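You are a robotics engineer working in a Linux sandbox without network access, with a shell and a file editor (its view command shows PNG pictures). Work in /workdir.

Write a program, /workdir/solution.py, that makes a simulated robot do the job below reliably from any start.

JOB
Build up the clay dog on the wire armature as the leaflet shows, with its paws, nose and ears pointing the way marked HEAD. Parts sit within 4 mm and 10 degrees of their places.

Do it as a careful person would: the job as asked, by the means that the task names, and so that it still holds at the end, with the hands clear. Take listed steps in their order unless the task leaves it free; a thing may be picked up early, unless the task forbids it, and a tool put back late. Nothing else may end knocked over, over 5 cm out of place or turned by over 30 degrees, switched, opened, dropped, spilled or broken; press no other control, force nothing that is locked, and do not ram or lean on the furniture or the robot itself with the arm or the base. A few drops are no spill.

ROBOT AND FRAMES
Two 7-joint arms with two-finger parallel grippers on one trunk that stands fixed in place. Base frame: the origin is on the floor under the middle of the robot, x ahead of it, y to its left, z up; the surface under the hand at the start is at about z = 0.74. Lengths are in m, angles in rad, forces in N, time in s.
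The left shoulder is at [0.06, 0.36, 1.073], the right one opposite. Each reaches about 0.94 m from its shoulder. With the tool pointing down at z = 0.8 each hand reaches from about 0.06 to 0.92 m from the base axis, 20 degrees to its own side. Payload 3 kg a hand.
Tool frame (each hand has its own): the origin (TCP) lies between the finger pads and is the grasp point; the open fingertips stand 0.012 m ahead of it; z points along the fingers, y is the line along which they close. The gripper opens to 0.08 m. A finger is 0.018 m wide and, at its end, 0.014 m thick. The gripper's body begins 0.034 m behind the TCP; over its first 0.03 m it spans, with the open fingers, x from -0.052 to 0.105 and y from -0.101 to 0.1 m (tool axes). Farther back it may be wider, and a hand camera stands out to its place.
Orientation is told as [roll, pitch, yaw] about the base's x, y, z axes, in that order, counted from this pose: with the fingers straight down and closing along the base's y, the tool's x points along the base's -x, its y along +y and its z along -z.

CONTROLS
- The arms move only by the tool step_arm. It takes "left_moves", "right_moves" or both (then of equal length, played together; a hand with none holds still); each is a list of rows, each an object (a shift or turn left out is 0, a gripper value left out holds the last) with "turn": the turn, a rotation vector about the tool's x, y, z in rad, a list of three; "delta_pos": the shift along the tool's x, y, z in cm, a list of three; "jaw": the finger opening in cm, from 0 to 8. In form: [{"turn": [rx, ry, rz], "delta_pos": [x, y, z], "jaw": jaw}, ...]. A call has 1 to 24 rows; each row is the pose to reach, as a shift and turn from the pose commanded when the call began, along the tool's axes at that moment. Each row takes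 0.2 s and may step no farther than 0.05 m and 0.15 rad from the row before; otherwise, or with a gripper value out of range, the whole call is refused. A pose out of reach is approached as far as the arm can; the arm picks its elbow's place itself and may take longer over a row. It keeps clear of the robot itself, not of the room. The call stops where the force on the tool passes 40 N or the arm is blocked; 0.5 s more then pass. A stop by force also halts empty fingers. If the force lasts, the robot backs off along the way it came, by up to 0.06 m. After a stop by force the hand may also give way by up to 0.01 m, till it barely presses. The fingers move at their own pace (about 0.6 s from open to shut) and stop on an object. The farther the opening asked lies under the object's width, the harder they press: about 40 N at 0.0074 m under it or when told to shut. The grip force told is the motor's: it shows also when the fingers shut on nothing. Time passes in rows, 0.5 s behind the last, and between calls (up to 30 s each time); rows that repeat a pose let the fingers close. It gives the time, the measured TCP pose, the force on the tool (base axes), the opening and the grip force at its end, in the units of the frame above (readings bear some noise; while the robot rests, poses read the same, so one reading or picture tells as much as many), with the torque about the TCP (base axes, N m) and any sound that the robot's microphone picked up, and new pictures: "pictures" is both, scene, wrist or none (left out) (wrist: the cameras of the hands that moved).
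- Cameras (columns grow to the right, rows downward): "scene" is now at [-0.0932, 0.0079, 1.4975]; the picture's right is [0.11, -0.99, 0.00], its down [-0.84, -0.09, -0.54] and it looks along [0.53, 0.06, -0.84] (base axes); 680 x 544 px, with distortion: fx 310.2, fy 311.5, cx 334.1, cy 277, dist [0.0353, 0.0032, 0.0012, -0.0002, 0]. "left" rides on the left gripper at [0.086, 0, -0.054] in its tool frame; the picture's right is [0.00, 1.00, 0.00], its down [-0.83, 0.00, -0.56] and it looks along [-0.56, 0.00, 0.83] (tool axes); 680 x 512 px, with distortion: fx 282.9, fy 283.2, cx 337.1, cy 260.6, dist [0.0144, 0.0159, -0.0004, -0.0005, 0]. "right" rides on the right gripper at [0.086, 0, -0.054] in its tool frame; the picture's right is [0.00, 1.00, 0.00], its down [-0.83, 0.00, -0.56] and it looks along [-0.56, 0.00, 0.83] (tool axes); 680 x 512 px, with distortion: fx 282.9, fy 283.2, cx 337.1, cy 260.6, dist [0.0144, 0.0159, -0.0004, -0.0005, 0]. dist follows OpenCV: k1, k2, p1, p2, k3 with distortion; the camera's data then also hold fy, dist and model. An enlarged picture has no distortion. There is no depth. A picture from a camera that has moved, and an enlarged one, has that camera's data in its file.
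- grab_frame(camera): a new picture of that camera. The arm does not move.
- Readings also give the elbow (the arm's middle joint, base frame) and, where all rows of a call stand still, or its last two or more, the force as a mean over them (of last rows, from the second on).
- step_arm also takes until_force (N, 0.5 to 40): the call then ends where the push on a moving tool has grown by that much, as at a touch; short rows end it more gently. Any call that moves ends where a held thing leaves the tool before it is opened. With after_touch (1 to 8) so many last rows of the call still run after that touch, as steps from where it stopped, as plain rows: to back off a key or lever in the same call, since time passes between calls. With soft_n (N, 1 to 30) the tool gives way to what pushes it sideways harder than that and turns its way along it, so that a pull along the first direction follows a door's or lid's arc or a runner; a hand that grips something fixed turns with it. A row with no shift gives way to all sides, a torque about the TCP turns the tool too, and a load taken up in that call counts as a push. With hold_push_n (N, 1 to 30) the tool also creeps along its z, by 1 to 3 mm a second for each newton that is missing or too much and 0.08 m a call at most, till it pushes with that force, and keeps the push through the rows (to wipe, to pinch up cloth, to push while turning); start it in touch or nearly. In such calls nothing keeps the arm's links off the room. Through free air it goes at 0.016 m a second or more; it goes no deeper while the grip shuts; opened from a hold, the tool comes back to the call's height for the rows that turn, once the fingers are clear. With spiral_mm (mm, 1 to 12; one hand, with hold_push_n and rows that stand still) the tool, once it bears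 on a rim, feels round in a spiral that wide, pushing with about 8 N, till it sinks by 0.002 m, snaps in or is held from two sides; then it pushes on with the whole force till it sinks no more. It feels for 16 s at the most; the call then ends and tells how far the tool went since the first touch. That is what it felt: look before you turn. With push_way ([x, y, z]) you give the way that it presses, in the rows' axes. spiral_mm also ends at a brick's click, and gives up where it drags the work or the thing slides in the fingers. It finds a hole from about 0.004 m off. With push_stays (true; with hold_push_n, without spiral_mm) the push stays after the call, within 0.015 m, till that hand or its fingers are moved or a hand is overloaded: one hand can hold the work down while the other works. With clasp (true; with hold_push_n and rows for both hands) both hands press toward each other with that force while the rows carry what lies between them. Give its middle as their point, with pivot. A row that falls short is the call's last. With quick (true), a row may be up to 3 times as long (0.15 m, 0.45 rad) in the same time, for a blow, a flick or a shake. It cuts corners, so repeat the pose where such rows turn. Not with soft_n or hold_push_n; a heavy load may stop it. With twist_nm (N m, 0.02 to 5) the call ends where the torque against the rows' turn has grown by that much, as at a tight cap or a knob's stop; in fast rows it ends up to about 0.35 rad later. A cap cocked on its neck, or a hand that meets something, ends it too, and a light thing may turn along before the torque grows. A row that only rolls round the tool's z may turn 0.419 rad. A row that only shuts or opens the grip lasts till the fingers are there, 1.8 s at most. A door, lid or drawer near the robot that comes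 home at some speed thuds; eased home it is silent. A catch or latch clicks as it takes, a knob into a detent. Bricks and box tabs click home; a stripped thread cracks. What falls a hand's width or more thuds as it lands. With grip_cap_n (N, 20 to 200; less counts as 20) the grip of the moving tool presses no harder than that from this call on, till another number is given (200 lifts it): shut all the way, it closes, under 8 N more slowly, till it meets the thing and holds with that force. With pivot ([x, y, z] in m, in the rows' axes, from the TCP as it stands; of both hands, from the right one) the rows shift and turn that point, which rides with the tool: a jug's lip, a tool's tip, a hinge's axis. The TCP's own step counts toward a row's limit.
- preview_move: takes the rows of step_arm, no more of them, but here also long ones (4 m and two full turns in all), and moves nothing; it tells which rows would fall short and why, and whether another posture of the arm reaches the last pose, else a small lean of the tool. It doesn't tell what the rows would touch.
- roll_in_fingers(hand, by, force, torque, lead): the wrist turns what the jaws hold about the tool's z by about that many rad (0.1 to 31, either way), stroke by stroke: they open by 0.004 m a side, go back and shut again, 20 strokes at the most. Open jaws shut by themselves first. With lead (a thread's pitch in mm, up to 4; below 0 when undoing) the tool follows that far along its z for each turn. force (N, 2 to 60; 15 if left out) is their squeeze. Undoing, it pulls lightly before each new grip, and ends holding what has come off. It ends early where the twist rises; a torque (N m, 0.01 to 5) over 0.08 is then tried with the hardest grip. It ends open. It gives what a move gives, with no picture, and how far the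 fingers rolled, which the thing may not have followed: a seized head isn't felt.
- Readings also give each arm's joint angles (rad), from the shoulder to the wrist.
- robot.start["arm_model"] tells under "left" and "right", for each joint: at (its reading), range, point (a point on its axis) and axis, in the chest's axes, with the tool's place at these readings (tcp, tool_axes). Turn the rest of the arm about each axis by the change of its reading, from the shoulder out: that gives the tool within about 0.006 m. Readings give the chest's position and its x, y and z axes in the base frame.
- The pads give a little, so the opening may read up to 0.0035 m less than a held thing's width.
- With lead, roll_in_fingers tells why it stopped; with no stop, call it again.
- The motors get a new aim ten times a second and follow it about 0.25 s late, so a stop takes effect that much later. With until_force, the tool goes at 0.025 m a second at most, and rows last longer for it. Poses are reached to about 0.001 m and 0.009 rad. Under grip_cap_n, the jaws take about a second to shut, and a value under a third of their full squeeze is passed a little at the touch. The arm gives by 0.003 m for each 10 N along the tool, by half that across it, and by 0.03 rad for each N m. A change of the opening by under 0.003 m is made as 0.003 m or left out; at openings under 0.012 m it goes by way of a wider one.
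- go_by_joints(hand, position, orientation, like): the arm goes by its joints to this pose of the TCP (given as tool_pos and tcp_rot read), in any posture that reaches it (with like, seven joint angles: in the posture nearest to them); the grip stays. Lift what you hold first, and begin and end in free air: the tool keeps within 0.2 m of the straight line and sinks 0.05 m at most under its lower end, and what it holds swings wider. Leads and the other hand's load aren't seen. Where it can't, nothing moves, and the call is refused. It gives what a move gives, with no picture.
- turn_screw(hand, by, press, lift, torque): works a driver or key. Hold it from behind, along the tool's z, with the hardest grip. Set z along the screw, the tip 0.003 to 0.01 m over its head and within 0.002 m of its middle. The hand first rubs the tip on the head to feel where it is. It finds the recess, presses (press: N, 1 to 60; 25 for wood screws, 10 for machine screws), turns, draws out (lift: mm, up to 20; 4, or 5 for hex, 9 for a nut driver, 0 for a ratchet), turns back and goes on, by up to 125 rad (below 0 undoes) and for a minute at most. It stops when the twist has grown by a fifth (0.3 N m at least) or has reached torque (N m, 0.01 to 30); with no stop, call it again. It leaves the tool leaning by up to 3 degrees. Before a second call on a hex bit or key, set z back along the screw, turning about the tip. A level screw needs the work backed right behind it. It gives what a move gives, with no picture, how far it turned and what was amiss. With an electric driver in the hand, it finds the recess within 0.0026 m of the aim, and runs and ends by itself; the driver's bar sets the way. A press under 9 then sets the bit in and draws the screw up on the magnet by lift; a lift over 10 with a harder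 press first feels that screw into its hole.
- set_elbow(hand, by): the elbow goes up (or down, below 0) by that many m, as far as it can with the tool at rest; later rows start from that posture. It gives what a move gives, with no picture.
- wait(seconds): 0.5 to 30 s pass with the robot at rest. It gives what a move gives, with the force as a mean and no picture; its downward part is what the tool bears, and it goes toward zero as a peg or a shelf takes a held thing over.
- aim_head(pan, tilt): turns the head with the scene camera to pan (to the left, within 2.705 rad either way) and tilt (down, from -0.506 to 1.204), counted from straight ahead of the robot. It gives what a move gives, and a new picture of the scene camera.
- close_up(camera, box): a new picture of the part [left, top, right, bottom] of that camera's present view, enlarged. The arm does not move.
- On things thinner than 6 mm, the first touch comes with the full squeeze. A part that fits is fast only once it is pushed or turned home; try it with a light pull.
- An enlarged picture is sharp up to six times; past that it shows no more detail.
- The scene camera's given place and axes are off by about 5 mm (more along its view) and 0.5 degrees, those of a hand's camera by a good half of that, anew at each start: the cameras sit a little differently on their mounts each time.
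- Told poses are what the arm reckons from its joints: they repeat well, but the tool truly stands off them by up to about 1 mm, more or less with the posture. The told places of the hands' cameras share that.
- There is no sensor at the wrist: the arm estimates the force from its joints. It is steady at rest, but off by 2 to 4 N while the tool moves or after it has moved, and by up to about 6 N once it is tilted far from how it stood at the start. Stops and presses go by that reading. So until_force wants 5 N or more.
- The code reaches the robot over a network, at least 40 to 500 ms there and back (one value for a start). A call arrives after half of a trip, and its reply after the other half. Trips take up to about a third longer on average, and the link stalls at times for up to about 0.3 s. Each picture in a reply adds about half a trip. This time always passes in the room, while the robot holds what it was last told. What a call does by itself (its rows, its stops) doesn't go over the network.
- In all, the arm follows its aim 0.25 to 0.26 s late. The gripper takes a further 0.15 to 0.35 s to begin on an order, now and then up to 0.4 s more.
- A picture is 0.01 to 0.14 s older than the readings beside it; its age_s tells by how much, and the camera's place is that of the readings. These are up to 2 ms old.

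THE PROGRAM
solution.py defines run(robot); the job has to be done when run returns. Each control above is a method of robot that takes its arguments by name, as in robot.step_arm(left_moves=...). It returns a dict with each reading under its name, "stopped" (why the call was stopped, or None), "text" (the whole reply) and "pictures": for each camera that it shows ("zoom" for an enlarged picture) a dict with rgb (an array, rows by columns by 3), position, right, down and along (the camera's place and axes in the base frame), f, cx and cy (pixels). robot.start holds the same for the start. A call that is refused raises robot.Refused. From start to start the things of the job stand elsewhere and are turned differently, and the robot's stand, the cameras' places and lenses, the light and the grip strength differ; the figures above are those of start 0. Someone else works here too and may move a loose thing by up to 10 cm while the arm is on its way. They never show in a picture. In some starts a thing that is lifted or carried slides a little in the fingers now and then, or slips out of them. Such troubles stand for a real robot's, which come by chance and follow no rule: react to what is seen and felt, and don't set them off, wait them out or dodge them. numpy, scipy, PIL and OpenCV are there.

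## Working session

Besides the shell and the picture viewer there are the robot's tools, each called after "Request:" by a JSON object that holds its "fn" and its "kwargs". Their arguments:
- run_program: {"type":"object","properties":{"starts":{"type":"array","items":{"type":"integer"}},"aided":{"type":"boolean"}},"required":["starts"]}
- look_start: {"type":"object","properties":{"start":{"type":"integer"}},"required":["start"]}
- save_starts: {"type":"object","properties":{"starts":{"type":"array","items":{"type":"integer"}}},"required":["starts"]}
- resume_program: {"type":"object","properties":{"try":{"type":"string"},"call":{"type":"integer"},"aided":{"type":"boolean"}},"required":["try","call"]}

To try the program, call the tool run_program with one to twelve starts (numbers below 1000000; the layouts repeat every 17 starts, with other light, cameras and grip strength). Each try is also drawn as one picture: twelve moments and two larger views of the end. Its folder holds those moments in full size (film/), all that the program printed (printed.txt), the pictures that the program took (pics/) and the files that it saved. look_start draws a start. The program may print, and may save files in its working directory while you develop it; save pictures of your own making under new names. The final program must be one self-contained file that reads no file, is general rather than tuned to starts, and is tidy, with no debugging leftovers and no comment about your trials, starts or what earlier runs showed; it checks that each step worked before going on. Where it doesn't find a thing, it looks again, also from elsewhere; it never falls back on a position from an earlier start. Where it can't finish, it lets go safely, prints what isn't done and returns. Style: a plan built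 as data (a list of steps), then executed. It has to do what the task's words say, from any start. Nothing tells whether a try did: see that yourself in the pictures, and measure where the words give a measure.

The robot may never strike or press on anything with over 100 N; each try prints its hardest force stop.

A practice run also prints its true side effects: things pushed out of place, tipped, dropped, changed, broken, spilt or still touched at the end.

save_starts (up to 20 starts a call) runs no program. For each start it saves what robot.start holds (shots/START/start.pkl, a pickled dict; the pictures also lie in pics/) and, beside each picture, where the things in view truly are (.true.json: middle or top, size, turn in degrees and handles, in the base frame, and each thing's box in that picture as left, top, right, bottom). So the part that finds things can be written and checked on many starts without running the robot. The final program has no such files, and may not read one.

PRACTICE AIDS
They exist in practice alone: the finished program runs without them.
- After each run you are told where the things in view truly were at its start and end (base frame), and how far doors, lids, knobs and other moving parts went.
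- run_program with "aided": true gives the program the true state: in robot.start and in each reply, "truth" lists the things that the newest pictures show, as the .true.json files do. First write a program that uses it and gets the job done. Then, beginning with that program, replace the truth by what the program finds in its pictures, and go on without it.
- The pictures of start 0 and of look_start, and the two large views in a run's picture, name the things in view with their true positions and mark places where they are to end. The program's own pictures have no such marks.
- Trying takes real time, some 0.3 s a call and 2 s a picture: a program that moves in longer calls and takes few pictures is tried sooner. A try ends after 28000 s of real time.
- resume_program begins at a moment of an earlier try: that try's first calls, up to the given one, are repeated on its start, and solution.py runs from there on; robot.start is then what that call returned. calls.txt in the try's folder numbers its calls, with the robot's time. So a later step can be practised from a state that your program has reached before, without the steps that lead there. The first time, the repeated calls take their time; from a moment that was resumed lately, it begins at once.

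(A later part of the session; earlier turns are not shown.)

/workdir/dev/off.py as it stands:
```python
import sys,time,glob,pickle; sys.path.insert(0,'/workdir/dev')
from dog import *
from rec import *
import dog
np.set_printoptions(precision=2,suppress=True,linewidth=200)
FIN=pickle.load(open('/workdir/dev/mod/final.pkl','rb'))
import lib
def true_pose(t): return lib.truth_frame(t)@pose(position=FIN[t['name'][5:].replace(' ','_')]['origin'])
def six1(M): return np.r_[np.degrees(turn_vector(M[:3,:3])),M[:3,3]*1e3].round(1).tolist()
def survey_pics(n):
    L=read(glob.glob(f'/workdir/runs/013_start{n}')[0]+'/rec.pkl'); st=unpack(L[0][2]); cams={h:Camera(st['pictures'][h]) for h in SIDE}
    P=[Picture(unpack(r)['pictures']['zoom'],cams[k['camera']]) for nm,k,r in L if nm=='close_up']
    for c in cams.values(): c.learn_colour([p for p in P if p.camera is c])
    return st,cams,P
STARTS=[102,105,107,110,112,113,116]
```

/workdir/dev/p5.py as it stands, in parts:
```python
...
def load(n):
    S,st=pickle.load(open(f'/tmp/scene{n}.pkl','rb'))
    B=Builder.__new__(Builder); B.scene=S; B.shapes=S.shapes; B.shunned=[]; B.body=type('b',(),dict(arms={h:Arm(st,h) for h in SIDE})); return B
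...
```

Request:
{"fn": "run_program", "kwargs": {"starts": [204,205,206,207,208,209,210,211,212,213,214,215]}}

```text
start 204: the program ran to its end; ended at 3576 s after 1716 calls; force stops 0; side effects: none; picture: runs/023_start204/film.png
truly, at the start (base frame, m): clay front paw middle [0.402, 0.099, 0.766], turned -36.0 degrees; clay front paw middle [0.385, 0.021, 0.766], turned 137.0 degrees; clay hind paw middle [0.294, -0.269, 0.767], turned -129.0 degrees; clay hind paw middle [0.299, -0.046, 0.767], turned -149.0 degrees; clay upper foreleg middle [0.6, 0.303, 0.776], turned 58.0 degrees; clay upper foreleg middle [0.515, 0.216, 0.776], turned -105.0 degrees; clay thigh middle [0.461, -0.399, 0.765], turned 131.0 degrees; clay thigh middle [0.485, -0.209, 0.777], turned -52.0 degrees; clay breast middle [0.587, 0.206, 0.788], turned -90.0 degrees; clay rump middle [0.619, -0.065, 0.771], turned -86.0 degrees; clay ribcage middle [0.406, -0.115, 0.764], turned -5.0 degrees; clay back strip middle [0.584, -0.363, 0.76], turned 112.0 degrees; clay neck middle [0.589, 0.425, 0.755], turned -170.0 degrees; clay tail middle [0.585, -0.25, 0.782], turned -23.0 degrees; clay head middle [0.391, 0.247, 0.766], turned -159.0 degrees; clay ear middle [0.525, 0.382, 0.755], turned -165.0 degrees
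truly, at the end (base frame, m): clay front paw middle [0.486, 0.059, 0.794], turned -88.0 degrees; clay hind paw middle [0.486, -0.067, 0.795], turned -91.0 degrees; clay hind paw middle [0.515, -0.067, 0.795], turned -88.0 degrees; clay upper foreleg middle [0.515, 0.054, 0.844], turned -90.0 degrees; clay upper foreleg middle [0.486, 0.054, 0.844], turned -87.0 degrees; clay thigh middle [0.485, -0.065, 0.847], turned -90.0 degrees; clay thigh middle [0.516, -0.064, 0.847], turned -92.0 degrees; clay breast middle [0.5, 0.06, 0.904], turned -90.0 degrees; clay rump middle [0.501, -0.069, 0.903], turned -90.0 degrees; clay ribcage middle [0.5, -0.006, 0.895], turned -91.0 degrees; clay back strip middle [0.5, -0.014, 0.928], turned -90.0 degrees; clay neck middle [0.501, 0.069, 0.95], turned -93.0 degrees; clay tail middle [0.501, -0.083, 0.95], turned -91.0 degrees; clay head middle [0.502, 0.093, 0.983], turned -90.0 degrees; clay ear middle [0.512, 0.072, 1.008], turned -91.0 degrees; clay ear middle [0.491, 0.072, 1.008], turned -90.0 degrees
Trying again, as the breast slipped.
The dog is built.

start 205: the program ran to its end; ended at 3548 s after 1845 calls; force stops 0; side effects: cd spine0 on the floor; picture: runs/023_start205/film.png
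truly, at the start (base frame, m): clay front paw middle [0.303, 0.361, 0.766], turned -6.0 degrees; clay front paw middle [0.368, 0.061, 0.766], turned 87.0 degrees; clay hind paw middle [0.606, -0.345, 0.779], turned 128.0 degrees; clay hind paw middle [0.557, -0.411, 0.767], turned 89.0 degrees; clay upper foreleg middle [0.615, -0.006, 0.764], turned 75.0 degrees; clay upper foreleg middle [0.501, 0.414, 0.75], turned 33.0 degrees; clay thigh middle [0.659, -0.248, 0.765], turned 81.0 degrees; clay thigh middle [0.422, -0.426, 0.765], turned -86.0 degrees; clay breast middle [0.617, 0.119, 0.776], turned -123.0 degrees; clay rump middle [0.564, -0.197, 0.783], turned -118.0 degrees; clay ribcage middle [0.357, -0.066, 0.773], turned -116.0 degrees; clay back strip middle [0.649, -0.099, 0.748], turned -114.0 degrees; clay neck middle [0.665, 0.267, 0.77], turned -171.0 degrees; clay tail middle [0.28, -0.21, 0.77], turned -152.0 degrees; clay head middle [0.413, 0.407, 0.759], turned -1.0 degrees; clay ear middle [0.3, 0.197, 0.755], turned 73.0 degrees
truly, at the end (base frame, m): clay front paw middle [0.484, 0.059, 0.794], turned -88.0 degrees; clay hind paw middle [0.512, -0.068, 0.795], turned -91.0 degrees; clay hind paw middle [0.485, -0.068, 0.795], turned -89.0 degrees; clay upper foreleg middle [0.515, 0.054, 0.844], turned -90.0 degrees; clay upper foreleg middle [0.484, 0.053, 0.844], turned -89.0 degrees; clay thigh middle [0.484, -0.065, 0.847], turned -90.0 degrees; clay thigh middle [0.514, -0.065, 0.847], turned -90.0 degrees; clay breast middle [0.499, 0.059, 0.904], turned -89.0 degrees; clay rump middle [0.499, -0.069, 0.903], turned -90.0 degrees; clay ribcage middle [0.499, -0.006, 0.895], turned -90.0 degrees; clay back strip middle [0.319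, 0.154, 0.008], turned -126.0 degrees; clay neck middle [0.665, 0.267, 0.77], turned -171.0 degrees; clay tail middle [0.28, -0.21, 0.77], turned -152.0 degrees; clay head middle [0.413, 0.407, 0.759], turned -1.0 degrees; clay ear middle [0.3, 0.197, 0.755], turned 73.0 degrees; clay ear middle [0.303, 0.142, 0.755], turned 59.0 degrees
Trying again, as the hind paw slipped.
Trying again, as the upper foreleg sits badly in the fingers.
Trying again, as the left hand did not get there: out of reach.
Trying again, as the left hand did not get there: out of reach.
Trying again, as the fingers missed the rump.
Trying again, as the left hand did not get there: stopped in row 3 (left hand): the held thing left the tool; the commanded pose is now the measured one.
Stopped, as the back strip was not found. Not done: back strip, tail, neck, head, ear.

start 206: the program ran to its end; ended at 3693 s after 1691 calls; force stops 0; side effects: none; picture: runs/023_start206/film.png
truly, at the start (base frame, m): clay front paw middle [0.345, 0.13, 0.766], turned -110.0 degrees; clay front paw middle [0.65, 0.327, 0.766], turned -99.0 degrees; clay hind paw middle [0.473, -0.371, 0.767], turned -26.0 degrees; clay hind paw middle [0.283, 0.067, 0.767], turned 137.0 degrees; clay upper foreleg middle [0.316, 0.008, 0.764], turned -29.0 degrees; clay upper foreleg middle [0.293, 0.369, 0.75], turned -102.0 degrees; clay thigh middle [0.319, -0.079, 0.765], turned 2.0 degrees; clay thigh middle [0.653, -0.158, 0.765], turned -137.0 degrees; clay breast middle [0.621, 0.112, 0.776], turned -10.0 degrees; clay rump middle [0.602, 0.035, 0.771], turned 84.0 degrees; clay ribcage middle [0.49, -0.241, 0.785], turned -43.0 degrees; clay back strip middle [0.299, -0.217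, 0.748], turned 122.0 degrees; clay neck middle [0.476, 0.343, 0.782], turned 91.0 degrees; clay tail middle [0.36, -0.376, 0.77], turned -45.0 degrees; clay head middle [0.396, 0.529, 0.759], turned -132.0 degrees; clay ear middle [0.478, 0.236, 0.755], turned -53.0 degrees
truly, at the end (base frame, m): clay front paw middle [0.486, 0.109, 0.794], turned -88.0 degrees; clay front paw middle [0.514, 0.11, 0.794], turned -89.0 degrees; clay hind paw middle [0.514, -0.019, 0.795], turned -91.0 degrees; clay hind paw middle [0.485, -0.019, 0.795], turned -91.0 degrees; clay upper foreleg middle [0.485, 0.103, 0.844], turned -90.0 degrees; clay thigh middle [0.485, -0.015, 0.847], turned -90.0 degrees; clay thigh middle [0.515, -0.015, 0.847], turned -91.0 degrees; clay breast middle [0.499, 0.11, 0.904], turned -90.0 degrees; clay rump middle [0.5, -0.019, 0.903], turned -89.0 degrees; clay ribcage middle [0.5, 0.044, 0.895], turned -90.0 degrees; clay back strip middle [0.5, 0.035, 0.928], turned -90.0 degrees; clay neck middle [0.499, 0.119, 0.95], turned -90.0 degrees; clay tail middle [0.5, -0.033, 0.95], turned -90.0 degrees; clay head middle [0.499, 0.142, 0.983], turned -90.0 degrees; clay ear middle [0.509, 0.121, 1.008], turned -89.0 degrees; clay ear middle [0.488, 0.122, 1.008], turned -91.0 degrees
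Trying again, as the upper foreleg slipped.
The dog is built.

start 207: the program ran to its end; ended at 2895 s after 1518 calls; force stops 0; side effects: none; picture: runs/023_start207/film.png
truly, at the start (base frame, m): clay front paw middle [0.385, -0.085, 0.766], turned 57.0 degrees; clay front paw middle [0.37, -0.003, 0.766], turned 167.0 degrees; clay hind paw middle [0.364, -0.313, 0.767], turned -112.0 degrees; clay hind paw middle [0.438, -0.175, 0.767], turned 157.0 degrees; clay upper foreleg middle [0.436, -0.122, 0.764], turned -162.0 degrees; clay upper foreleg middle [0.393, 0.344, 0.764], turned -149.0 degrees; clay thigh middle [0.722, -0.096, 0.765], turned -9.0 degrees; clay thigh middle [0.444, -0.41, 0.777], turned 68.0 degrees; clay breast middle [0.455, 0.39, 0.777], turned -43.0 degrees; clay rump middle [0.441, -0.494, 0.777], turned -163.0 degrees; clay ribcage middle [0.428, -0.297, 0.785], turned -93.0 degrees; clay back strip middle [0.716, -0.253, 0.748], turned -19.0 degrees; clay neck middle [0.506, 0.168, 0.782], turned -169.0 degrees; clay tail middle [0.637, -0.427, 0.782], turned 156.0 degrees; clay head middle [0.659, 0.238, 0.771], turned 57.0 degrees; clay ear middle [0.561, 0.21, 0.767], turned 84.0 degrees
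truly, at the end (base frame, m): clay front paw middle [0.536, 0.009, 0.794], turned -91.0 degrees; clay front paw middle [0.564, 0.009, 0.794], turned -89.0 degrees; clay hind paw middle [0.564, -0.118, 0.795], turned -91.0 degrees; clay hind paw middle [0.536, -0.118, 0.795], turned -90.0 degrees; clay upper foreleg middle [0.535, 0.003, 0.844], turned -90.0 degrees; clay upper foreleg middle [0.564, 0.004, 0.844], turned -89.0 degrees; clay thigh middle [0.565, -0.114, 0.847], turned -91.0 degrees; clay thigh middle [0.536, -0.115, 0.847], turned -90.0 degrees; clay breast middle [0.55, 0.01, 0.904], turned -91.0 degrees; clay rump middle [0.551, -0.118, 0.903], turned -91.0 degrees; clay ribcage middle [0.55, -0.057, 0.895], turned -91.0 degrees; clay back strip middle [0.55, -0.065, 0.928], turned -90.0 degrees; clay neck middle [0.55, 0.018, 0.95], turned -92.0 degrees; clay tail middle [0.55, -0.134, 0.95], turned -91.0 degrees; clay head middle [0.551, 0.041, 0.983], turned -92.0 degrees; clay ear middle [0.561, 0.021, 1.008], turned -87.0 degrees
Trying again, as the left hand did not get there: out of reach.
Trying again, as the right hand did not get there: stopped in row 1 (right hand): the force on the tool changed by as much as was asked; the commanded pose now lies on the row's line, as far along as the tool got.
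The dog is built.

start 208: the simulator could not run this start; take another

start 209: the program ran to its end; ended at 3741 s after 1871 calls; force stops 0; side effects: none; picture: runs/023_start209/film.png
truly, at the start (base frame, m): clay front paw middle [0.696, 0.171, 0.766], turned 130.0 degrees; clay front paw middle [0.351, 0.305, 0.766], turned 171.0 degrees; clay hind paw middle [0.368, -0.078, 0.767], turned -47.0 degrees; clay hind paw middle [0.36, -0.266, 0.749], turned 97.0 degrees; clay upper foreleg middle [0.635, 0.422, 0.776], turned -158.0 degrees; clay upper foreleg middle [0.565, 0.51, 0.764], turned -51.0 degrees; clay thigh middle [0.76, -0.149, 0.765], turned 80.0 degrees; clay thigh middle [0.392, -0.208, 0.75], turned 94.0 degrees; clay breast middle [0.346, 0.135, 0.776], turned -39.0 degrees; clay rump middle [0.408, 0.039, 0.771], turned 72.0 degrees; clay ribcage middle [0.484, -0.306, 0.773], turned 3.0 degrees; clay back strip middle [0.678, -0.303, 0.76], turned 171.0 degrees; clay neck middle [0.387, 0.398, 0.77], turned -171.0 degrees; clay tail middle [0.364, -0.127, 0.77], turned 20.0 degrees; clay head middle [0.416, 0.515, 0.759], turned 43.0 degrees; clay ear middle [0.614, 0.464, 0.767], turned -129.0 degrees
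truly, at the end (base frame, m): clay front paw middle [0.536, 0.159, 0.794], turned -88.0 degrees; clay hind paw middle [0.536, 0.032, 0.795], turned -94.0 degrees; clay hind paw middle [0.564, 0.032, 0.795], turned -96.0 degrees; clay upper foreleg middle [0.565, 0.153, 0.844], turned -91.0 degrees; clay upper foreleg middle [0.535, 0.154, 0.844], turned -89.0 degrees; clay thigh middle [0.564, 0.035, 0.847], turned -90.0 degrees; clay thigh middle [0.535, 0.035, 0.847], turned -91.0 degrees; clay breast middle [0.55, 0.16, 0.904], turned -90.0 degrees; clay rump middle [0.55, 0.032, 0.903], turned -89.0 degrees; clay ribcage middle [0.55, 0.094, 0.895], turned -90.0 degrees; clay back strip middle [0.55, 0.086, 0.928], turned -89.0 degrees; clay neck middle [0.55, 0.168, 0.95], turned -90.0 degrees; clay tail middle [0.551, 0.017, 0.95], turned -89.0 degrees; clay head middle [0.549, 0.192, 0.983], turned -89.0 degrees; clay ear middle [0.539, 0.171, 1.008], turned -93.0 degrees; clay ear middle [0.56, 0.171, 1.008], turned -83.0 degrees
The dog is built.

start 210: the simulator could not run this start; take another

start 211: the program ran to its end; ended at 3515 s after 1554 calls; force stops 0; side effects: none; picture: runs/023_start211/film.png
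truly, at the start (base frame, m): clay front paw middle [0.547, 0.128, 0.766], turned -177.0 degrees; clay front paw middle [0.283, 0.243, 0.766], turned 68.0 degrees; clay hind paw middle [0.364, 0.058, 0.767], turned 46.0 degrees; clay hind paw middle [0.605, -0.225, 0.748], turned 95.0 degrees; clay upper foreleg middle [0.311, 0.514, 0.75], turned 180.0 degrees; clay upper foreleg middle [0.505, 0.492, 0.764], turned -140.0 degrees; clay thigh middle [0.512, -0.29, 0.765], turned -46.0 degrees; clay thigh middle [0.475, -0.195, 0.777], turned 70.0 degrees; clay breast middle [0.384, 0.534, 0.776], turned -7.0 degrees; clay rump middle [0.304, -0.325, 0.771], turned -37.0 degrees; clay ribcage middle [0.279, -0.016, 0.773], turned 20.0 degrees; clay back strip middle [0.514, -0.093, 0.76], turned 162.0 degrees; clay neck middle [0.362, 0.433, 0.782], turned 143.0 degrees; clay tail middle [0.439, -0.29, 0.77], turned -24.0 degrees; clay head middle [0.59, 0.212, 0.759], turned 47.0 degrees; clay ear middle [0.29, 0.144, 0.755], turned 39.0 degrees
truly, at the end (base frame, m): clay front paw middle [0.466, 0.159, 0.794], turned -88.0 degrees; clay front paw middle [0.436, 0.16, 0.794], turned -89.0 degrees; clay hind paw middle [0.436, 0.032, 0.795], turned -91.0 degrees; clay hind paw middle [0.464, 0.032, 0.795], turned -92.0 degrees; clay upper foreleg middle [0.435, 0.154, 0.844], turned -93.0 degrees; clay thigh middle [0.436, 0.035, 0.847], turned -90.0 degrees; clay breast middle [0.45, 0.159, 0.904], turned -90.0 degrees; clay rump middle [0.451, 0.031, 0.903], turned -90.0 degrees; clay ribcage middle [0.449, 0.094, 0.895], turned -91.0 degrees; clay back strip middle [0.449, 0.086, 0.928], turned -90.0 degrees; clay neck middle [0.45, 0.167, 0.95], turned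 -91.0 degrees; clay tail middle [0.451, 0.016, 0.95], turned -90.0 degrees; clay head middle [0.451, 0.19, 0.983], turned -92.0 degrees; clay ear middle [0.439, 0.17, 1.008], turned -86.0 degrees; clay ear middle [0.461, 0.169, 1.008], turned -88.0 degrees
The dog is built.

start 212: the program ran to its end; ended at 3536 s after 1708 calls; force stops 0; side effects: none; picture: runs/023_start212/film.png
truly, at the start (base frame, m): clay front paw middle [0.34, 0.003, 0.766], turned 171.0 degrees; clay front paw middle [0.306, 0.392, 0.766], turned 12.0 degrees; clay hind paw middle [0.483, -0.386, 0.767], turned 167.0 degrees; clay hind paw middle [0.405, -0.235, 0.779], turned -109.0 degrees; clay upper foreleg middle [0.637, 0.248, 0.764], turned -14.0 degrees; clay upper foreleg middle [0.639, 0.331, 0.764], turned -131.0 degrees; clay thigh middle [0.55, -0.349, 0.765], turned 163.0 degrees; clay thigh middle [0.592, -0.167, 0.777], turned 100.0 degrees; clay breast middle [0.36, 0.119, 0.776], turned 15.0 degrees; clay rump middle [0.677, -0.175, 0.771], turned -12.0 degrees; clay ribcage middle [0.374, -0.073, 0.773], turned -159.0 degrees; clay back strip middle [0.629, -0.081, 0.754], turned 49.0 degrees; clay neck middle [0.45, 0.226, 0.782], turned -149.0 degrees; clay tail middle [0.627, -0.241, 0.77], turned -91.0 degrees; clay head middle [0.482, 0.473, 0.754], turned -24.0 degrees; clay ear middle [0.383, 0.469, 0.755], turned -72.0 degrees
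truly, at the end (base frame, m): clay front paw middle [0.485, 0.109, 0.794], turned -91.0 degrees; clay hind paw middle [0.486, -0.018, 0.795], turned -92.0 degrees; clay hind paw middle [0.515, -0.019, 0.795], turned -91.0 degrees; clay upper foreleg middle [0.485, 0.104, 0.844], turned -89.0 degrees; clay upper foreleg middle [0.515, 0.103, 0.844], turned -89.0 degrees; clay thigh middle [0.515, -0.015, 0.847], turned -91.0 degrees; clay thigh middle [0.486, -0.015, 0.847], turned -90.0 degrees; clay breast middle [0.5, 0.11, 0.904], turned -90.0 degrees; clay rump middle [0.499, -0.019, 0.903], turned -90.0 degrees; clay ribcage middle [0.5, 0.044, 0.895], turned -91.0 degrees; clay back strip middle [0.499, 0.035, 0.928], turned -90.0 degrees; clay neck middle [0.5, 0.118, 0.95], turned -90.0 degrees; clay tail middle [0.5, -0.034, 0.95], turned -90.0 degrees; clay head middle [0.519, 0.069, 0.782], turned -40.0 degrees; clay ear middle [0.383, 0.469, 0.755], turned -72.0 degrees; clay ear middle [0.28, 0.21, 0.755], turned 100.0 degrees
Trying again, as the left arm was stopped on its way: stopped (left hand): the held thing left the tool; the commanded pose is now the measured one.
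Stopped, as the head was not found. Not done: head, ear.

start 213: the program ran to its end; ended at 4276 s after 1903 calls; force stops 0; side effects: none; picture: runs/023_start213/film.png
truly, at the start (base frame, m): clay front paw middle [0.713, 0.268, 0.766], turned -77.0 degrees; clay front paw middle [0.33, 0.005, 0.766], turned -137.0 degrees; clay hind paw middle [0.341, -0.244, 0.767], turned -59.0 degrees; clay hind paw middle [0.456, -0.262, 0.779], turned 167.0 degrees; clay upper foreleg middle [0.364, 0.236, 0.75], turned -92.0 degrees; clay upper foreleg middle [0.487, 0.413, 0.776], turned 163.0 degrees; clay thigh middle [0.441, -0.046, 0.765], turned 67.0 degrees; clay thigh middle [0.412, -0.369, 0.751], turned 15.0 degrees; clay breast middle [0.397, 0.092, 0.776], turned -115.0 degrees; clay rump middle [0.59, -0.322, 0.783], turned -47.0 degrees; clay ribcage middle [0.721, -0.216, 0.773], turned 35.0 degrees; clay back strip middle [0.689, 0.03, 0.748], turned -37.0 degrees; clay neck middle [0.423, 0.181, 0.77], turned 124.0 degrees; clay tail middle [0.604, -0.104, 0.77], turned -17.0 degrees; clay head middle [0.591, 0.446, 0.767], turned 137.0 degrees; clay ear middle [0.687, 0.347, 0.755], turned -174.0 degrees
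truly, at the end (base frame, m): clay front paw middle [0.535, 0.11, 0.794], turned -88.0 degrees; clay hind paw middle [0.565, -0.019, 0.795], turned -92.0 degrees; clay hind paw middle [0.536, -0.018, 0.795], turned -91.0 degrees; clay upper foreleg middle [0.536, 0.104, 0.844], turned -87.0 degrees; clay thigh middle [0.536, -0.014, 0.847], turned -90.0 degrees; clay thigh middle [0.565, -0.014, 0.847], turned -89.0 degrees; clay breast middle [0.549, 0.11, 0.904], turned -89.0 degrees; clay rump middle [0.55, -0.019, 0.903], turned -88.0 degrees; clay ribcage middle [0.55, 0.044, 0.895], turned -91.0 degrees; clay back strip middle [0.55, 0.035, 0.928], turned -91.0 degrees; clay neck middle [0.549, 0.118, 0.95], turned -89.0 degrees; clay tail middle [0.55, -0.034, 0.95], turned -88.0 degrees; clay head middle [0.548, 0.141, 0.983], turned -90.0 degrees; clay ear middle [0.538, 0.12, 1.008], turned -89.0 degrees; clay ear middle [0.558, 0.121, 1.008], turned -86.0 degrees
Trying again, as the right hand did not get there: out of reach.
Trying again, as the fingers missed the breast.
The dog is built.

start 214: the program ran to its end; ended at 3527 s after 1786 calls; force stops 0; side effects: none; picture: runs/023_start214/film.png
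truly, at the start (base frame, m): clay front paw middle [0.341, 0.157, 0.766], turned -173.0 degrees; clay front paw middle [0.355, 0.307, 0.766], turned 35.0 degrees; clay hind paw middle [0.363, -0.192, 0.767], turned -84.0 degrees; clay hind paw middle [0.481, -0.324, 0.779], turned -107.0 degrees; clay upper foreleg middle [0.342, -0.063, 0.764], turned 165.0 degrees; clay upper foreleg middle [0.648, 0.366, 0.776], turned -174.0 degrees; clay thigh middle [0.411, -0.126, 0.765], turned 17.0 degrees; clay thigh middle [0.596, -0.406, 0.765], turned 59.0 degrees; clay breast middle [0.438, 0.061, 0.776], turned 120.0 degrees; clay rump middle [0.554, -0.281, 0.783], turned -2.0 degrees; clay ribcage middle [0.645, -0.2, 0.785], turned 136.0 degrees; clay back strip middle [0.719, -0.317, 0.748], turned 125.0 degrees; clay neck middle [0.51, 0.323, 0.782], turned 93.0 degrees; clay tail middle [0.648, -0.129, 0.77], turned 124.0 degrees; clay head middle [0.344, 0.09, 0.759], turned 50.0 degrees; clay ear middle [0.688, 0.201, 0.755], turned -171.0 degrees
truly, at the end (base frame, m): clay front paw middle [0.565, 0.059, 0.794], turned -89.0 degrees; clay front paw middle [0.536, 0.059, 0.794], turned -85.0 degrees; clay hind paw middle [0.563, -0.068, 0.795], turned -92.0 degrees; clay hind paw middle [0.536, -0.067, 0.795], turned -90.0 degrees; clay upper foreleg middle [0.535, 0.053, 0.844], turned -89.0 degrees; clay thigh middle [0.565, -0.065, 0.847], turned -91.0 degrees; clay thigh middle [0.536, -0.065, 0.847], turned -90.0 degrees; clay breast middle [0.55, 0.06, 0.904], turned -90.0 degrees; clay rump middle [0.55, -0.069, 0.903], turned -90.0 degrees; clay ribcage middle [0.55, -0.006, 0.895], turned -89.0 degrees; clay back strip middle [0.55, -0.015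, 0.928], turned -89.0 degrees; clay neck middle [0.55, 0.068, 0.95], turned -91.0 degrees; clay tail middle [0.55, -0.084, 0.95], turned -93.0 degrees; clay head middle [0.551, 0.091, 0.983], turned -91.0 degrees; clay ear middle [0.561, 0.071, 1.008], turned -88.0 degrees; clay ear middle [0.54, 0.07, 1.008], turned -90.0 degrees
Trying again, as the hind paw slipped.
Trying again, as the rump slipped.
Trying again, as the fingers missed the head.
The dog is built.

start 215: the simulator could not run this start; take another
```

```bash
cd /workdir/runs; ls 023_start205 023_start212; head -c 1500 023_start205/calls.txt; echo; grep -n -i "left the tool\|thud" 023_start*/calls.txt | cut -c1-220; ls 023_start208 023_start210 2>&1 | head; free -g; df -h /workdir | tail -1
```

```text
023_start205:
calls.txt
film
film.png
pics
printed.txt
solution.py

023_start212:
calls.txt
film
film.png
pics
printed.txt
solution.py
1 1.8 s step_arm
2 3.6 s step_arm
3 5.8 s go_by_joints
4 8.5 s go_by_joints
5 10.4 s go_by_joints
6 11.5 s wait
7 11.6 s close_up
8 13.4 s go_by_joints
9 14.5 s wait
10 14.6 s close_up
11 16.4 s go_by_joints
12 17.5 s wait
13 17.6 s close_up
14 19.4 s go_by_joints
15 20.5 s wait
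16 20.6 s close_up
17 22.9 s go_by_joints
18 24.0 s wait
19 24.1 s close_up
20 27.1 s go_by_joints
21 28.2 s wait
22 28.3 s close_up
23 30.3 s go_by_joints
24 31.4 s wait
25 31.6 s close_up
26 33.4 s go_by_joints
27 34.6 s wait
28 34.7 s close_up
29 37.4 s go_by_joints
30 38.5 s wait
31 38.6 s close_up
32 42.0 s go_by_joints
33 43.1 s wait
34 43.3 s close_up
35 45.3 s go_by_joints
36 46.4 s wait
37 46.5 s close_up
38 49.4 s go_by_joints
39 50.5 s wait
40 50.6 s close_up
41 52.9 s go_by_joints
42 54.0 s wait
43 54.1 s close_up
44 55.6 s go_by_joints
45 56.8 s wait
46 56.9 s close_up
47 58.4 s go_by_joints
48 59.5 s wait
49 59.6 s close_up
50 61.3 s go_by_joints
51 62.5 s wait
52 62.6 s close_up
53 67.2 s go_by_joints
54 68.5 s go_by_joints
55 69.6 s wait
56 69.7 s close_up
57 71.6 s go_by_joints
58 72.7 s wait
59 72.8 s close_up
60 74.5 s go_by_joints
61 75.6 s wait
62 75.7 s close_up
63 78.3 s go_by_joints
64 79.4 s wait
65 79.5 s close_up
66 81.8 s go_by_joints
67 82.9 s wait
68 83.0 s close_up
69 85.9 s go_by_joints
70 87.0 s wait
71 87.2 s close_up
72 89.0 s go_by_joints
73 90.2 s wait
74 90.3 s close_up
75 92.1 s go_by_joints
76 93.2 s wait
77 93.4 s close_up
78 96.1 s go_by_joints
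79 97.2 s wait

023_start208:
pics
printed.txt
solution.py

023_start210:
pics
printed.txt
solution.py
               total        used        free      shared  buff/cache   available
Mem:               3           0           3           0           0           3
Swap:              0           0           0
/dev/vda        252G   16G   66G  20% /
```

View /workdir/runs/023_start212/film.png

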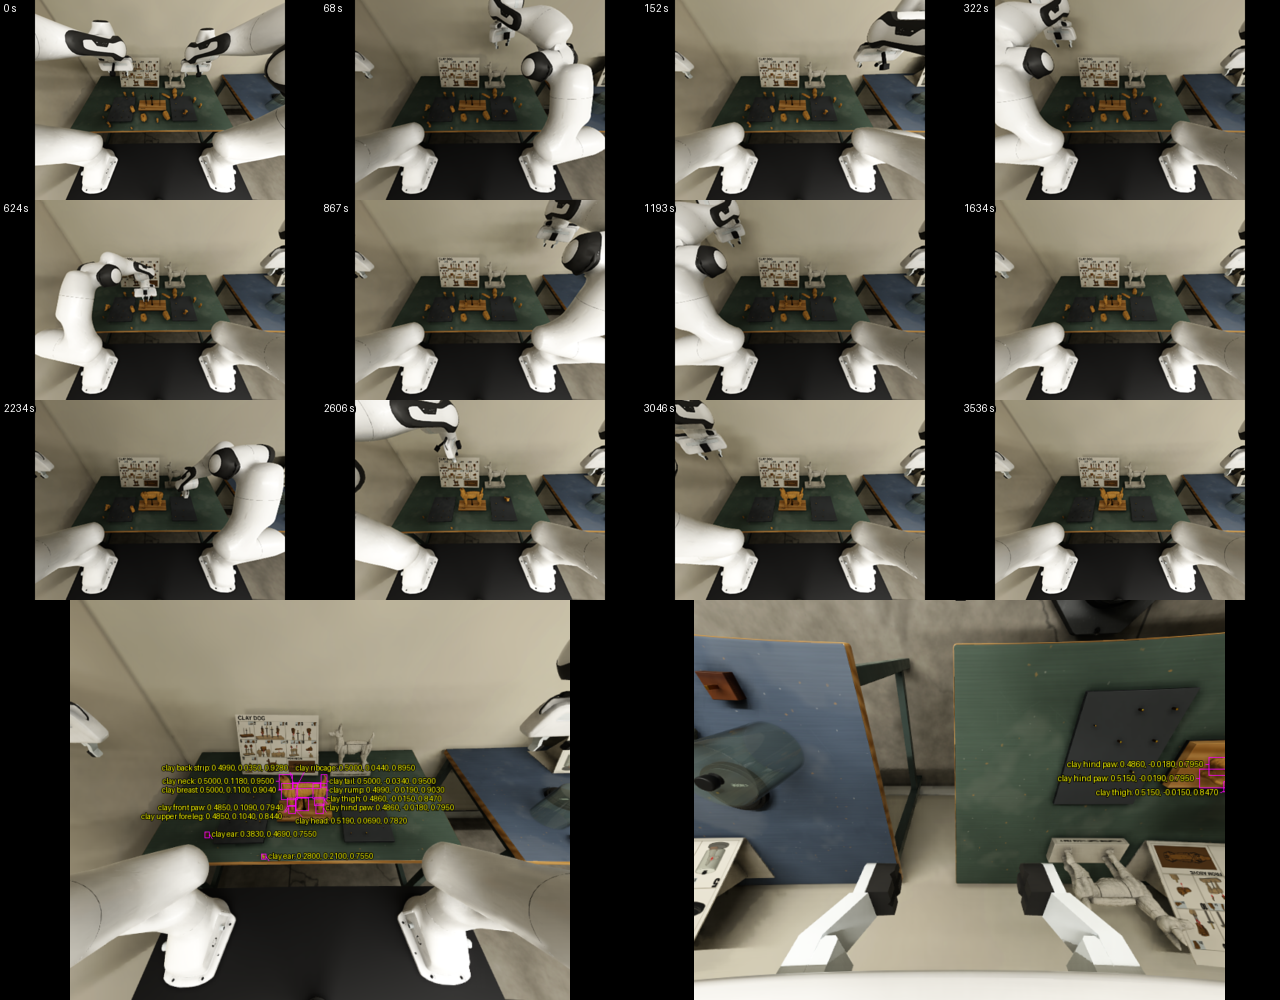

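```bash
cd /workdir/runs; cat 023_start208/printed.txt | tail -3; ls 023_start208/pics | wc -l; ls 023_start210/pics | wc -l;  ls 023_start215/pics | wc -l; ls 023_start212/pics | tail -4; cat 023_start212/pics/$(ls 023_start212/pics | grep json | tail -1); echo; python3 - <<'E'
import itertools
for s,(a,b) in (('212',(1200,1716)),('205',(1380,1845))):
    L=[l.split() for l in open(f'023_start{s}/calls.txt')]
    code={'go_by_joints':'G','wait':'w','close_up':'P','step_arm':'S'}
    t=''.join(code.get(l[3],'?') for l in L)
    import re
    print(s,len(t))
    out=''
    for m in re.finditer(r'(?:GwP)+|G+|S+|.',t):
        if m.start()>=a:
            g=m.group(); out+=(' [%d look x%d] '%(m.start()+1,len(g)//3)) if g.startswith('GwP') and len(g)>3 else g
    print(out)
E
cat ../dev/i1.py | head -40
```

```text
220
210
228
996_zoom.json
996_zoom.png
999_zoom.json
999_zoom.png
{"position": [0.8141, -0.3251, 1.2284], "right": [-0.5008, -0.8655, -0.0004], "down": [-0.6197, 0.3583, 0.6983], "along": [-0.6043, 0.35, -0.7158], "f": 1689.5, "cx": 340.4, "cy": 146.8, "age_s": 0.026}
212 1708
wSSGGwP [1209 look x2] GGSSSSwSS [1224 look x2] GGwP [1234 look x2] GSPSSSwSSGGwP [1253 look x2] GGSSSSwSS [1268 look x3] GGwPGwPGGSPSSSwSSGGwP [1298 look x2] GGSSSSwSS [1313 look x3] GGwPGwPGSPSSSwSSGSwS [1342 look x2] GGwP [1352 look x6] GGwP [1374 look x17] GGwP [1429 look x17] GGwP [1484 look x17] GGGwP [1540 look x17] GGwP [1595 look x17] GGwP [1650 look x17] GGwPGwPG
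205 1845
GGwPGSPSSSwSSGGwP [1402 look x2] GGSSSSwSSGwPGGwP [1424 look x3] GGSPSSSwSSGGwP [1447 look x2] GGSSwSS [1460 look x2] GGwP [1470 look x7] GGwP [1495 look x2] GGwP [1505 look x19] GGwP [1566 look x17] GGwP [1621 look x17] GGGwP [1677 look x17] GGwP [1732 look x17] GGwP [1787 look x17] GGwPGwPG
from off import *
import wrap,re
from PIL import Image
def run_pics(run):
    L=wrap.read(run+'/rec.pkl'); files=sorted(glob.glob(run+'/pics/*_zoom.png'),key=lambda f:int(f.split('/')[-1].split('_')[0]))
    idx=[i for i,(nm,k,r) in enumerate(L) if nm=='close_up']; assert len(idx)==len(files),(len(idx),len(files))
    return L,dict(zip(idx,files))
def picture(L,F,i,cams):
    nm,k,r=L[i]; s=dict(r['pictures']['zoom']); s['rgb']=np.array(Image.open(F[i]).convert('RGB')); return Picture(s,cams[k['camera']])
def inspections(run):
    L,F=run_pics(run); out=[]
    for line in open(run+'/log.txt'):
        m=re.match(r'(\d+) \S+ \S+ inspect (.*?) (\[.*\]) (\S+)',line)
        if m:
            n=int(m[1]); (c,name,z),g=wrap.state(run,n-1); B=wrap.thaw(z,g); idx=[i for i in F if i<=n][-5:]
            P=[picture(L,F,i,z['cams']) for i in idx]
            mid=np.linalg.lstsq(np.vstack([np.eye(3)-np.outer(w,w) for w in ways(P)]),np.concatenate([(np.eye(3)-np.outer(w,w))@p.eye for w,p in zip(ways(P),P)]),rcond=None)[0]
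            T=[t for i in idx for t in (L[i][2].get('truth') or []) if t['name']=='clay '+m[2]]
            yield n,m[2],eval(m[3]),B,P,T,mid
def ways(P): return [unit(p.frame[:3,:3]@np.r_[(p.size/2-p.centre)/p.focal,1]) for p in P]
if __name__=='__main__':
  for n,name,res,B,P,T,mid in inspections(sys.argv[1]):
    S=B.scene; shape=S.shapes[name]; step=[s for s in PLAN if s.part==name][0]
    seat=min(B.seats(step),key=lambda s:np.linalg.norm(apply(s,shape.centre)-mid))
    t=min(T,key=lambda t:np.linalg.norm(np.array(t['centre'])-mid)) if T else None
    for p in P: S.mark_blind(p,apply(seat,shape.centre))
    s=''
    for oc in (True,False):
        q=best_fit(shape,P,seat@pose(turn_z(np.radians([0,-15,15,-35,35]))),reaches=(0.003,0.002,0.0015,0.001,0.001),spread=(0.02,0.02,0.2,0.0015,0.0015,0.0015),on_clay=oc)
        s+=' %s %.2f'%(six1(inverse(seat)@q.frame),q.match)
    print(n,name,'true',t and (t['yaw']+90,t['tilt']),s,flush=True)
```

```bash
cd /workdir/dev; cat > cl.py <<'E'
"""pictures of a clean run by call number"""
import glob,json,sys,cv2,numpy as np
def pics(run):
    d=sorted(glob.glob('/workdir/runs/*_start'+run))[-1] if '/' not in run else run
    L=[l.split() for l in open(d+'/calls.txt')]; idx=[int(l[0]) for l in L if l[3]=='close_up']
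    files=sorted(glob.glob(d+'/pics/*_zoom.png'),key=lambda f:int(f.split('/')[-1].split('_')[0]))
    if len(idx)!=len(files): print('count',len(idx),len(files))
    return dict(zip(idx,files)),L
def sheet(run,calls,name='a',cols=4,w=340):
    F,L=pics(run); ims=[]
    for c in calls:
        im=cv2.resize(cv2.imread(F[c]),(w,w*3//4),interpolation=cv2.INTER_AREA); cv2.putText(im,str(c),(3,14),0,.5,(255,255,255),1); ims.append(im)
    ims+=[ims[0]*0]*(-len(ims)%cols); cv2.imwrite(f'/workdir/v/{name}.png',np.vstack([np.hstack(ims[i:i+cols]) for i in range(0,len(ims),cols)]))
if __name__=='__main__':
    F,L=pics(sys.argv[1]); a,b=map(int,sys.argv[2:4]); cs=[c for c in F if a<=c<=b]
    for c in cs: print(c,L[c-1][1],json.load(open(F[c].replace('.png','.json')))['position'],end=' | ')
    sheet(sys.argv[1],cs,sys.argv[4] if len(sys.argv)>4 else 'a',5,280)
E
python3 cl.py 212 1190 1345 a; echo; python3 cl.py 205 1380 1470 b; echo; sed -n 1326,1342p ../runs/023_start212/calls.txt; sed -n 1430,1462p ../runs/023_start205/calls.txt
```

```text
1192 2491.0 [0.7802, 0.6333, 1.2436] | 1195 2499.3 [0.1897, 0.2924, 1.2445] | 1198 2536.8 [0.4813, 0.5232, 0.9463] | 1208 2562.0 [0.5006, 0.0352, 1.134] | 1211 2568.3 [0.5006, 0.0352, 1.134] | 1214 2574.9 [0.5006, 0.0352, 1.134] | 1226 2606.3 [0.5592, 0.23, 1.228] | 1229 2611.1 [0.3042, 0.1616, 1.2282] | 1233 2619.4 [0.228, -0.2802, 1.2445] | 1236 2625.7 [0.5603, -0.6134, 1.244] | 1239 2630.6 [0.6879, -0.2802, 1.2444] | 1242 2668.2 [0.4974, -0.3628, 0.9246] | 1252 2693.6 [0.4994, -0.0363, 1.1333] | 1255 2700.0 [0.4994, -0.0365, 1.1333] | 1258 2706.8 [0.4994, -0.0364, 1.1333] | 1270 2736.7 [0.561, -0.6135, 1.2443] | 1273 2741.9 [0.6878, -0.2805, 1.2448] | 1276 2750.1 [0.2279, -0.2801, 1.2443] | 1280 2758.4 [0.559, 0.2307, 1.2284] | 1283 2764.0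 [0.3038, 0.1615, 1.2283] | 1287 2803.6 [0.6423, -0.3431, 0.9238] | 1297 2826.8 [0.4989, -0.0366, 1.1323] | 1300 2833.2 [0.4989, -0.0364, 1.1323] | 1303 2839.5 [0.4989, -0.0364, 1.1323] | 1315 2867.8 [0.2278, -0.2799, 1.2445] | 1318 2874.2 [0.5595, -0.6127, 1.2442] | 1321 2879.4 [0.6879, -0.2803, 1.2444] | 1325 2889.6 [0.5597, 0.2312, 1.2286] | 1328 2895.2 [0.3038, 0.1612, 1.2284] | 1331 2911.8 [0.4743, -0.2143, 0.8786] | 1344 2938.4 [0.1193, -0.025, 1.2285] | 
1381 2793.3 [0.3816, -0.5619, 1.2286] | 1384 2797.7 [0.1858, -0.3662, 1.229] | 1388 2804.3 [0.3798, 0.3639, 1.2281] | 1391 2824.6 [0.6205, -0.1695, 0.9319] | 1401 2846.4 [0.5005, 0.0356, 1.1331] | 1404 2852.5 [0.5006, 0.0354, 1.1331] | 1407 2858.6 [0.5005, 0.0354, 1.1331] | 1419 2887.3 [0.3491, 0.4899, 1.2281] | 1423 2894.6 [0.3498, -0.5806, 1.2284] | 1426 2899.1 [0.6992, -0.0455, 1.2444] | 1429 2902.8 [0.8143, -0.3126, 1.2283] | 1432 2910.0 [0.2177, -0.0451, 1.2445] | 1436 2921.6 [0.4253, -0.0798, 0.8876] | 1446 2942.1 [0.4999, 0.0354, 1.1336] | 1449 2948.5 [0.4999, 0.0354, 1.1336] | 1452 2954.1 [0.5, 0.0355, 1.1336] | 1462 2972.1 [0.3863, 0.1782, 1.2439] | 1465 2977.1 [0.4966, 0.593, 1.1972] | 1469 2984.5 [0.3876, -0.2061, 1.2446] | 
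1326 2892.9 s go_by_joints
1327 2894.8 s wait
1328 2895.2 s close_up
1329 2908.4 s go_by_joints
1330 2911.3 s step_arm
1331 2911.8 s close_up
1332 2916.4 s step_arm
1333 2918.2 s step_arm
1334 2920.2 s step_arm
1335 2921.7 s wait
1336 2923.7 s step_arm
1337 2927.1 s step_arm
1338 2928.9 s go_by_joints
1339 2930.7 s step_arm
1340 2932.2 s wait
1341 2934.0 s step_arm
1342 2936.4 s go_by_joints
1430 2908.3 s go_by_joints
1431 2909.6 s wait
1432 2910.0 s close_up
1433 2914.7 s go_by_joints
1434 2918.5 s go_by_joints
1435 2921.2 s step_arm
1436 2921.6 s close_up
1437 2925.9 s step_arm
1438 2927.6 s step_arm
1439 2929.4 s step_arm
1440 2930.7 s wait
1441 2932.1 s step_arm
1442 2935.1 s step_arm
1443 2937.5 s go_by_joints
1444 2940.5 s go_by_joints
1445 2941.8 s wait
1446 2942.1 s close_up
1447 2946.8 s go_by_joints
1448 2948.2 s wait
1449 2948.5 s close_up
1450 2952.5 s go_by_joints
1451 2953.8 s wait
1452 2954.1 s close_up
1453 2957.3 s go_by_joints
1454 2961.3 s go_by_joints
1455 2962.5 s step_arm
1456 2964.1 s step_arm
1457 2965.5 s wait
1458 2967.1 s step_arm
1459 2968.3 s step_arm
1460 2970.2 s go_by_joints
1461 2971.6 s wait
1462 2972.1 s close_up
```

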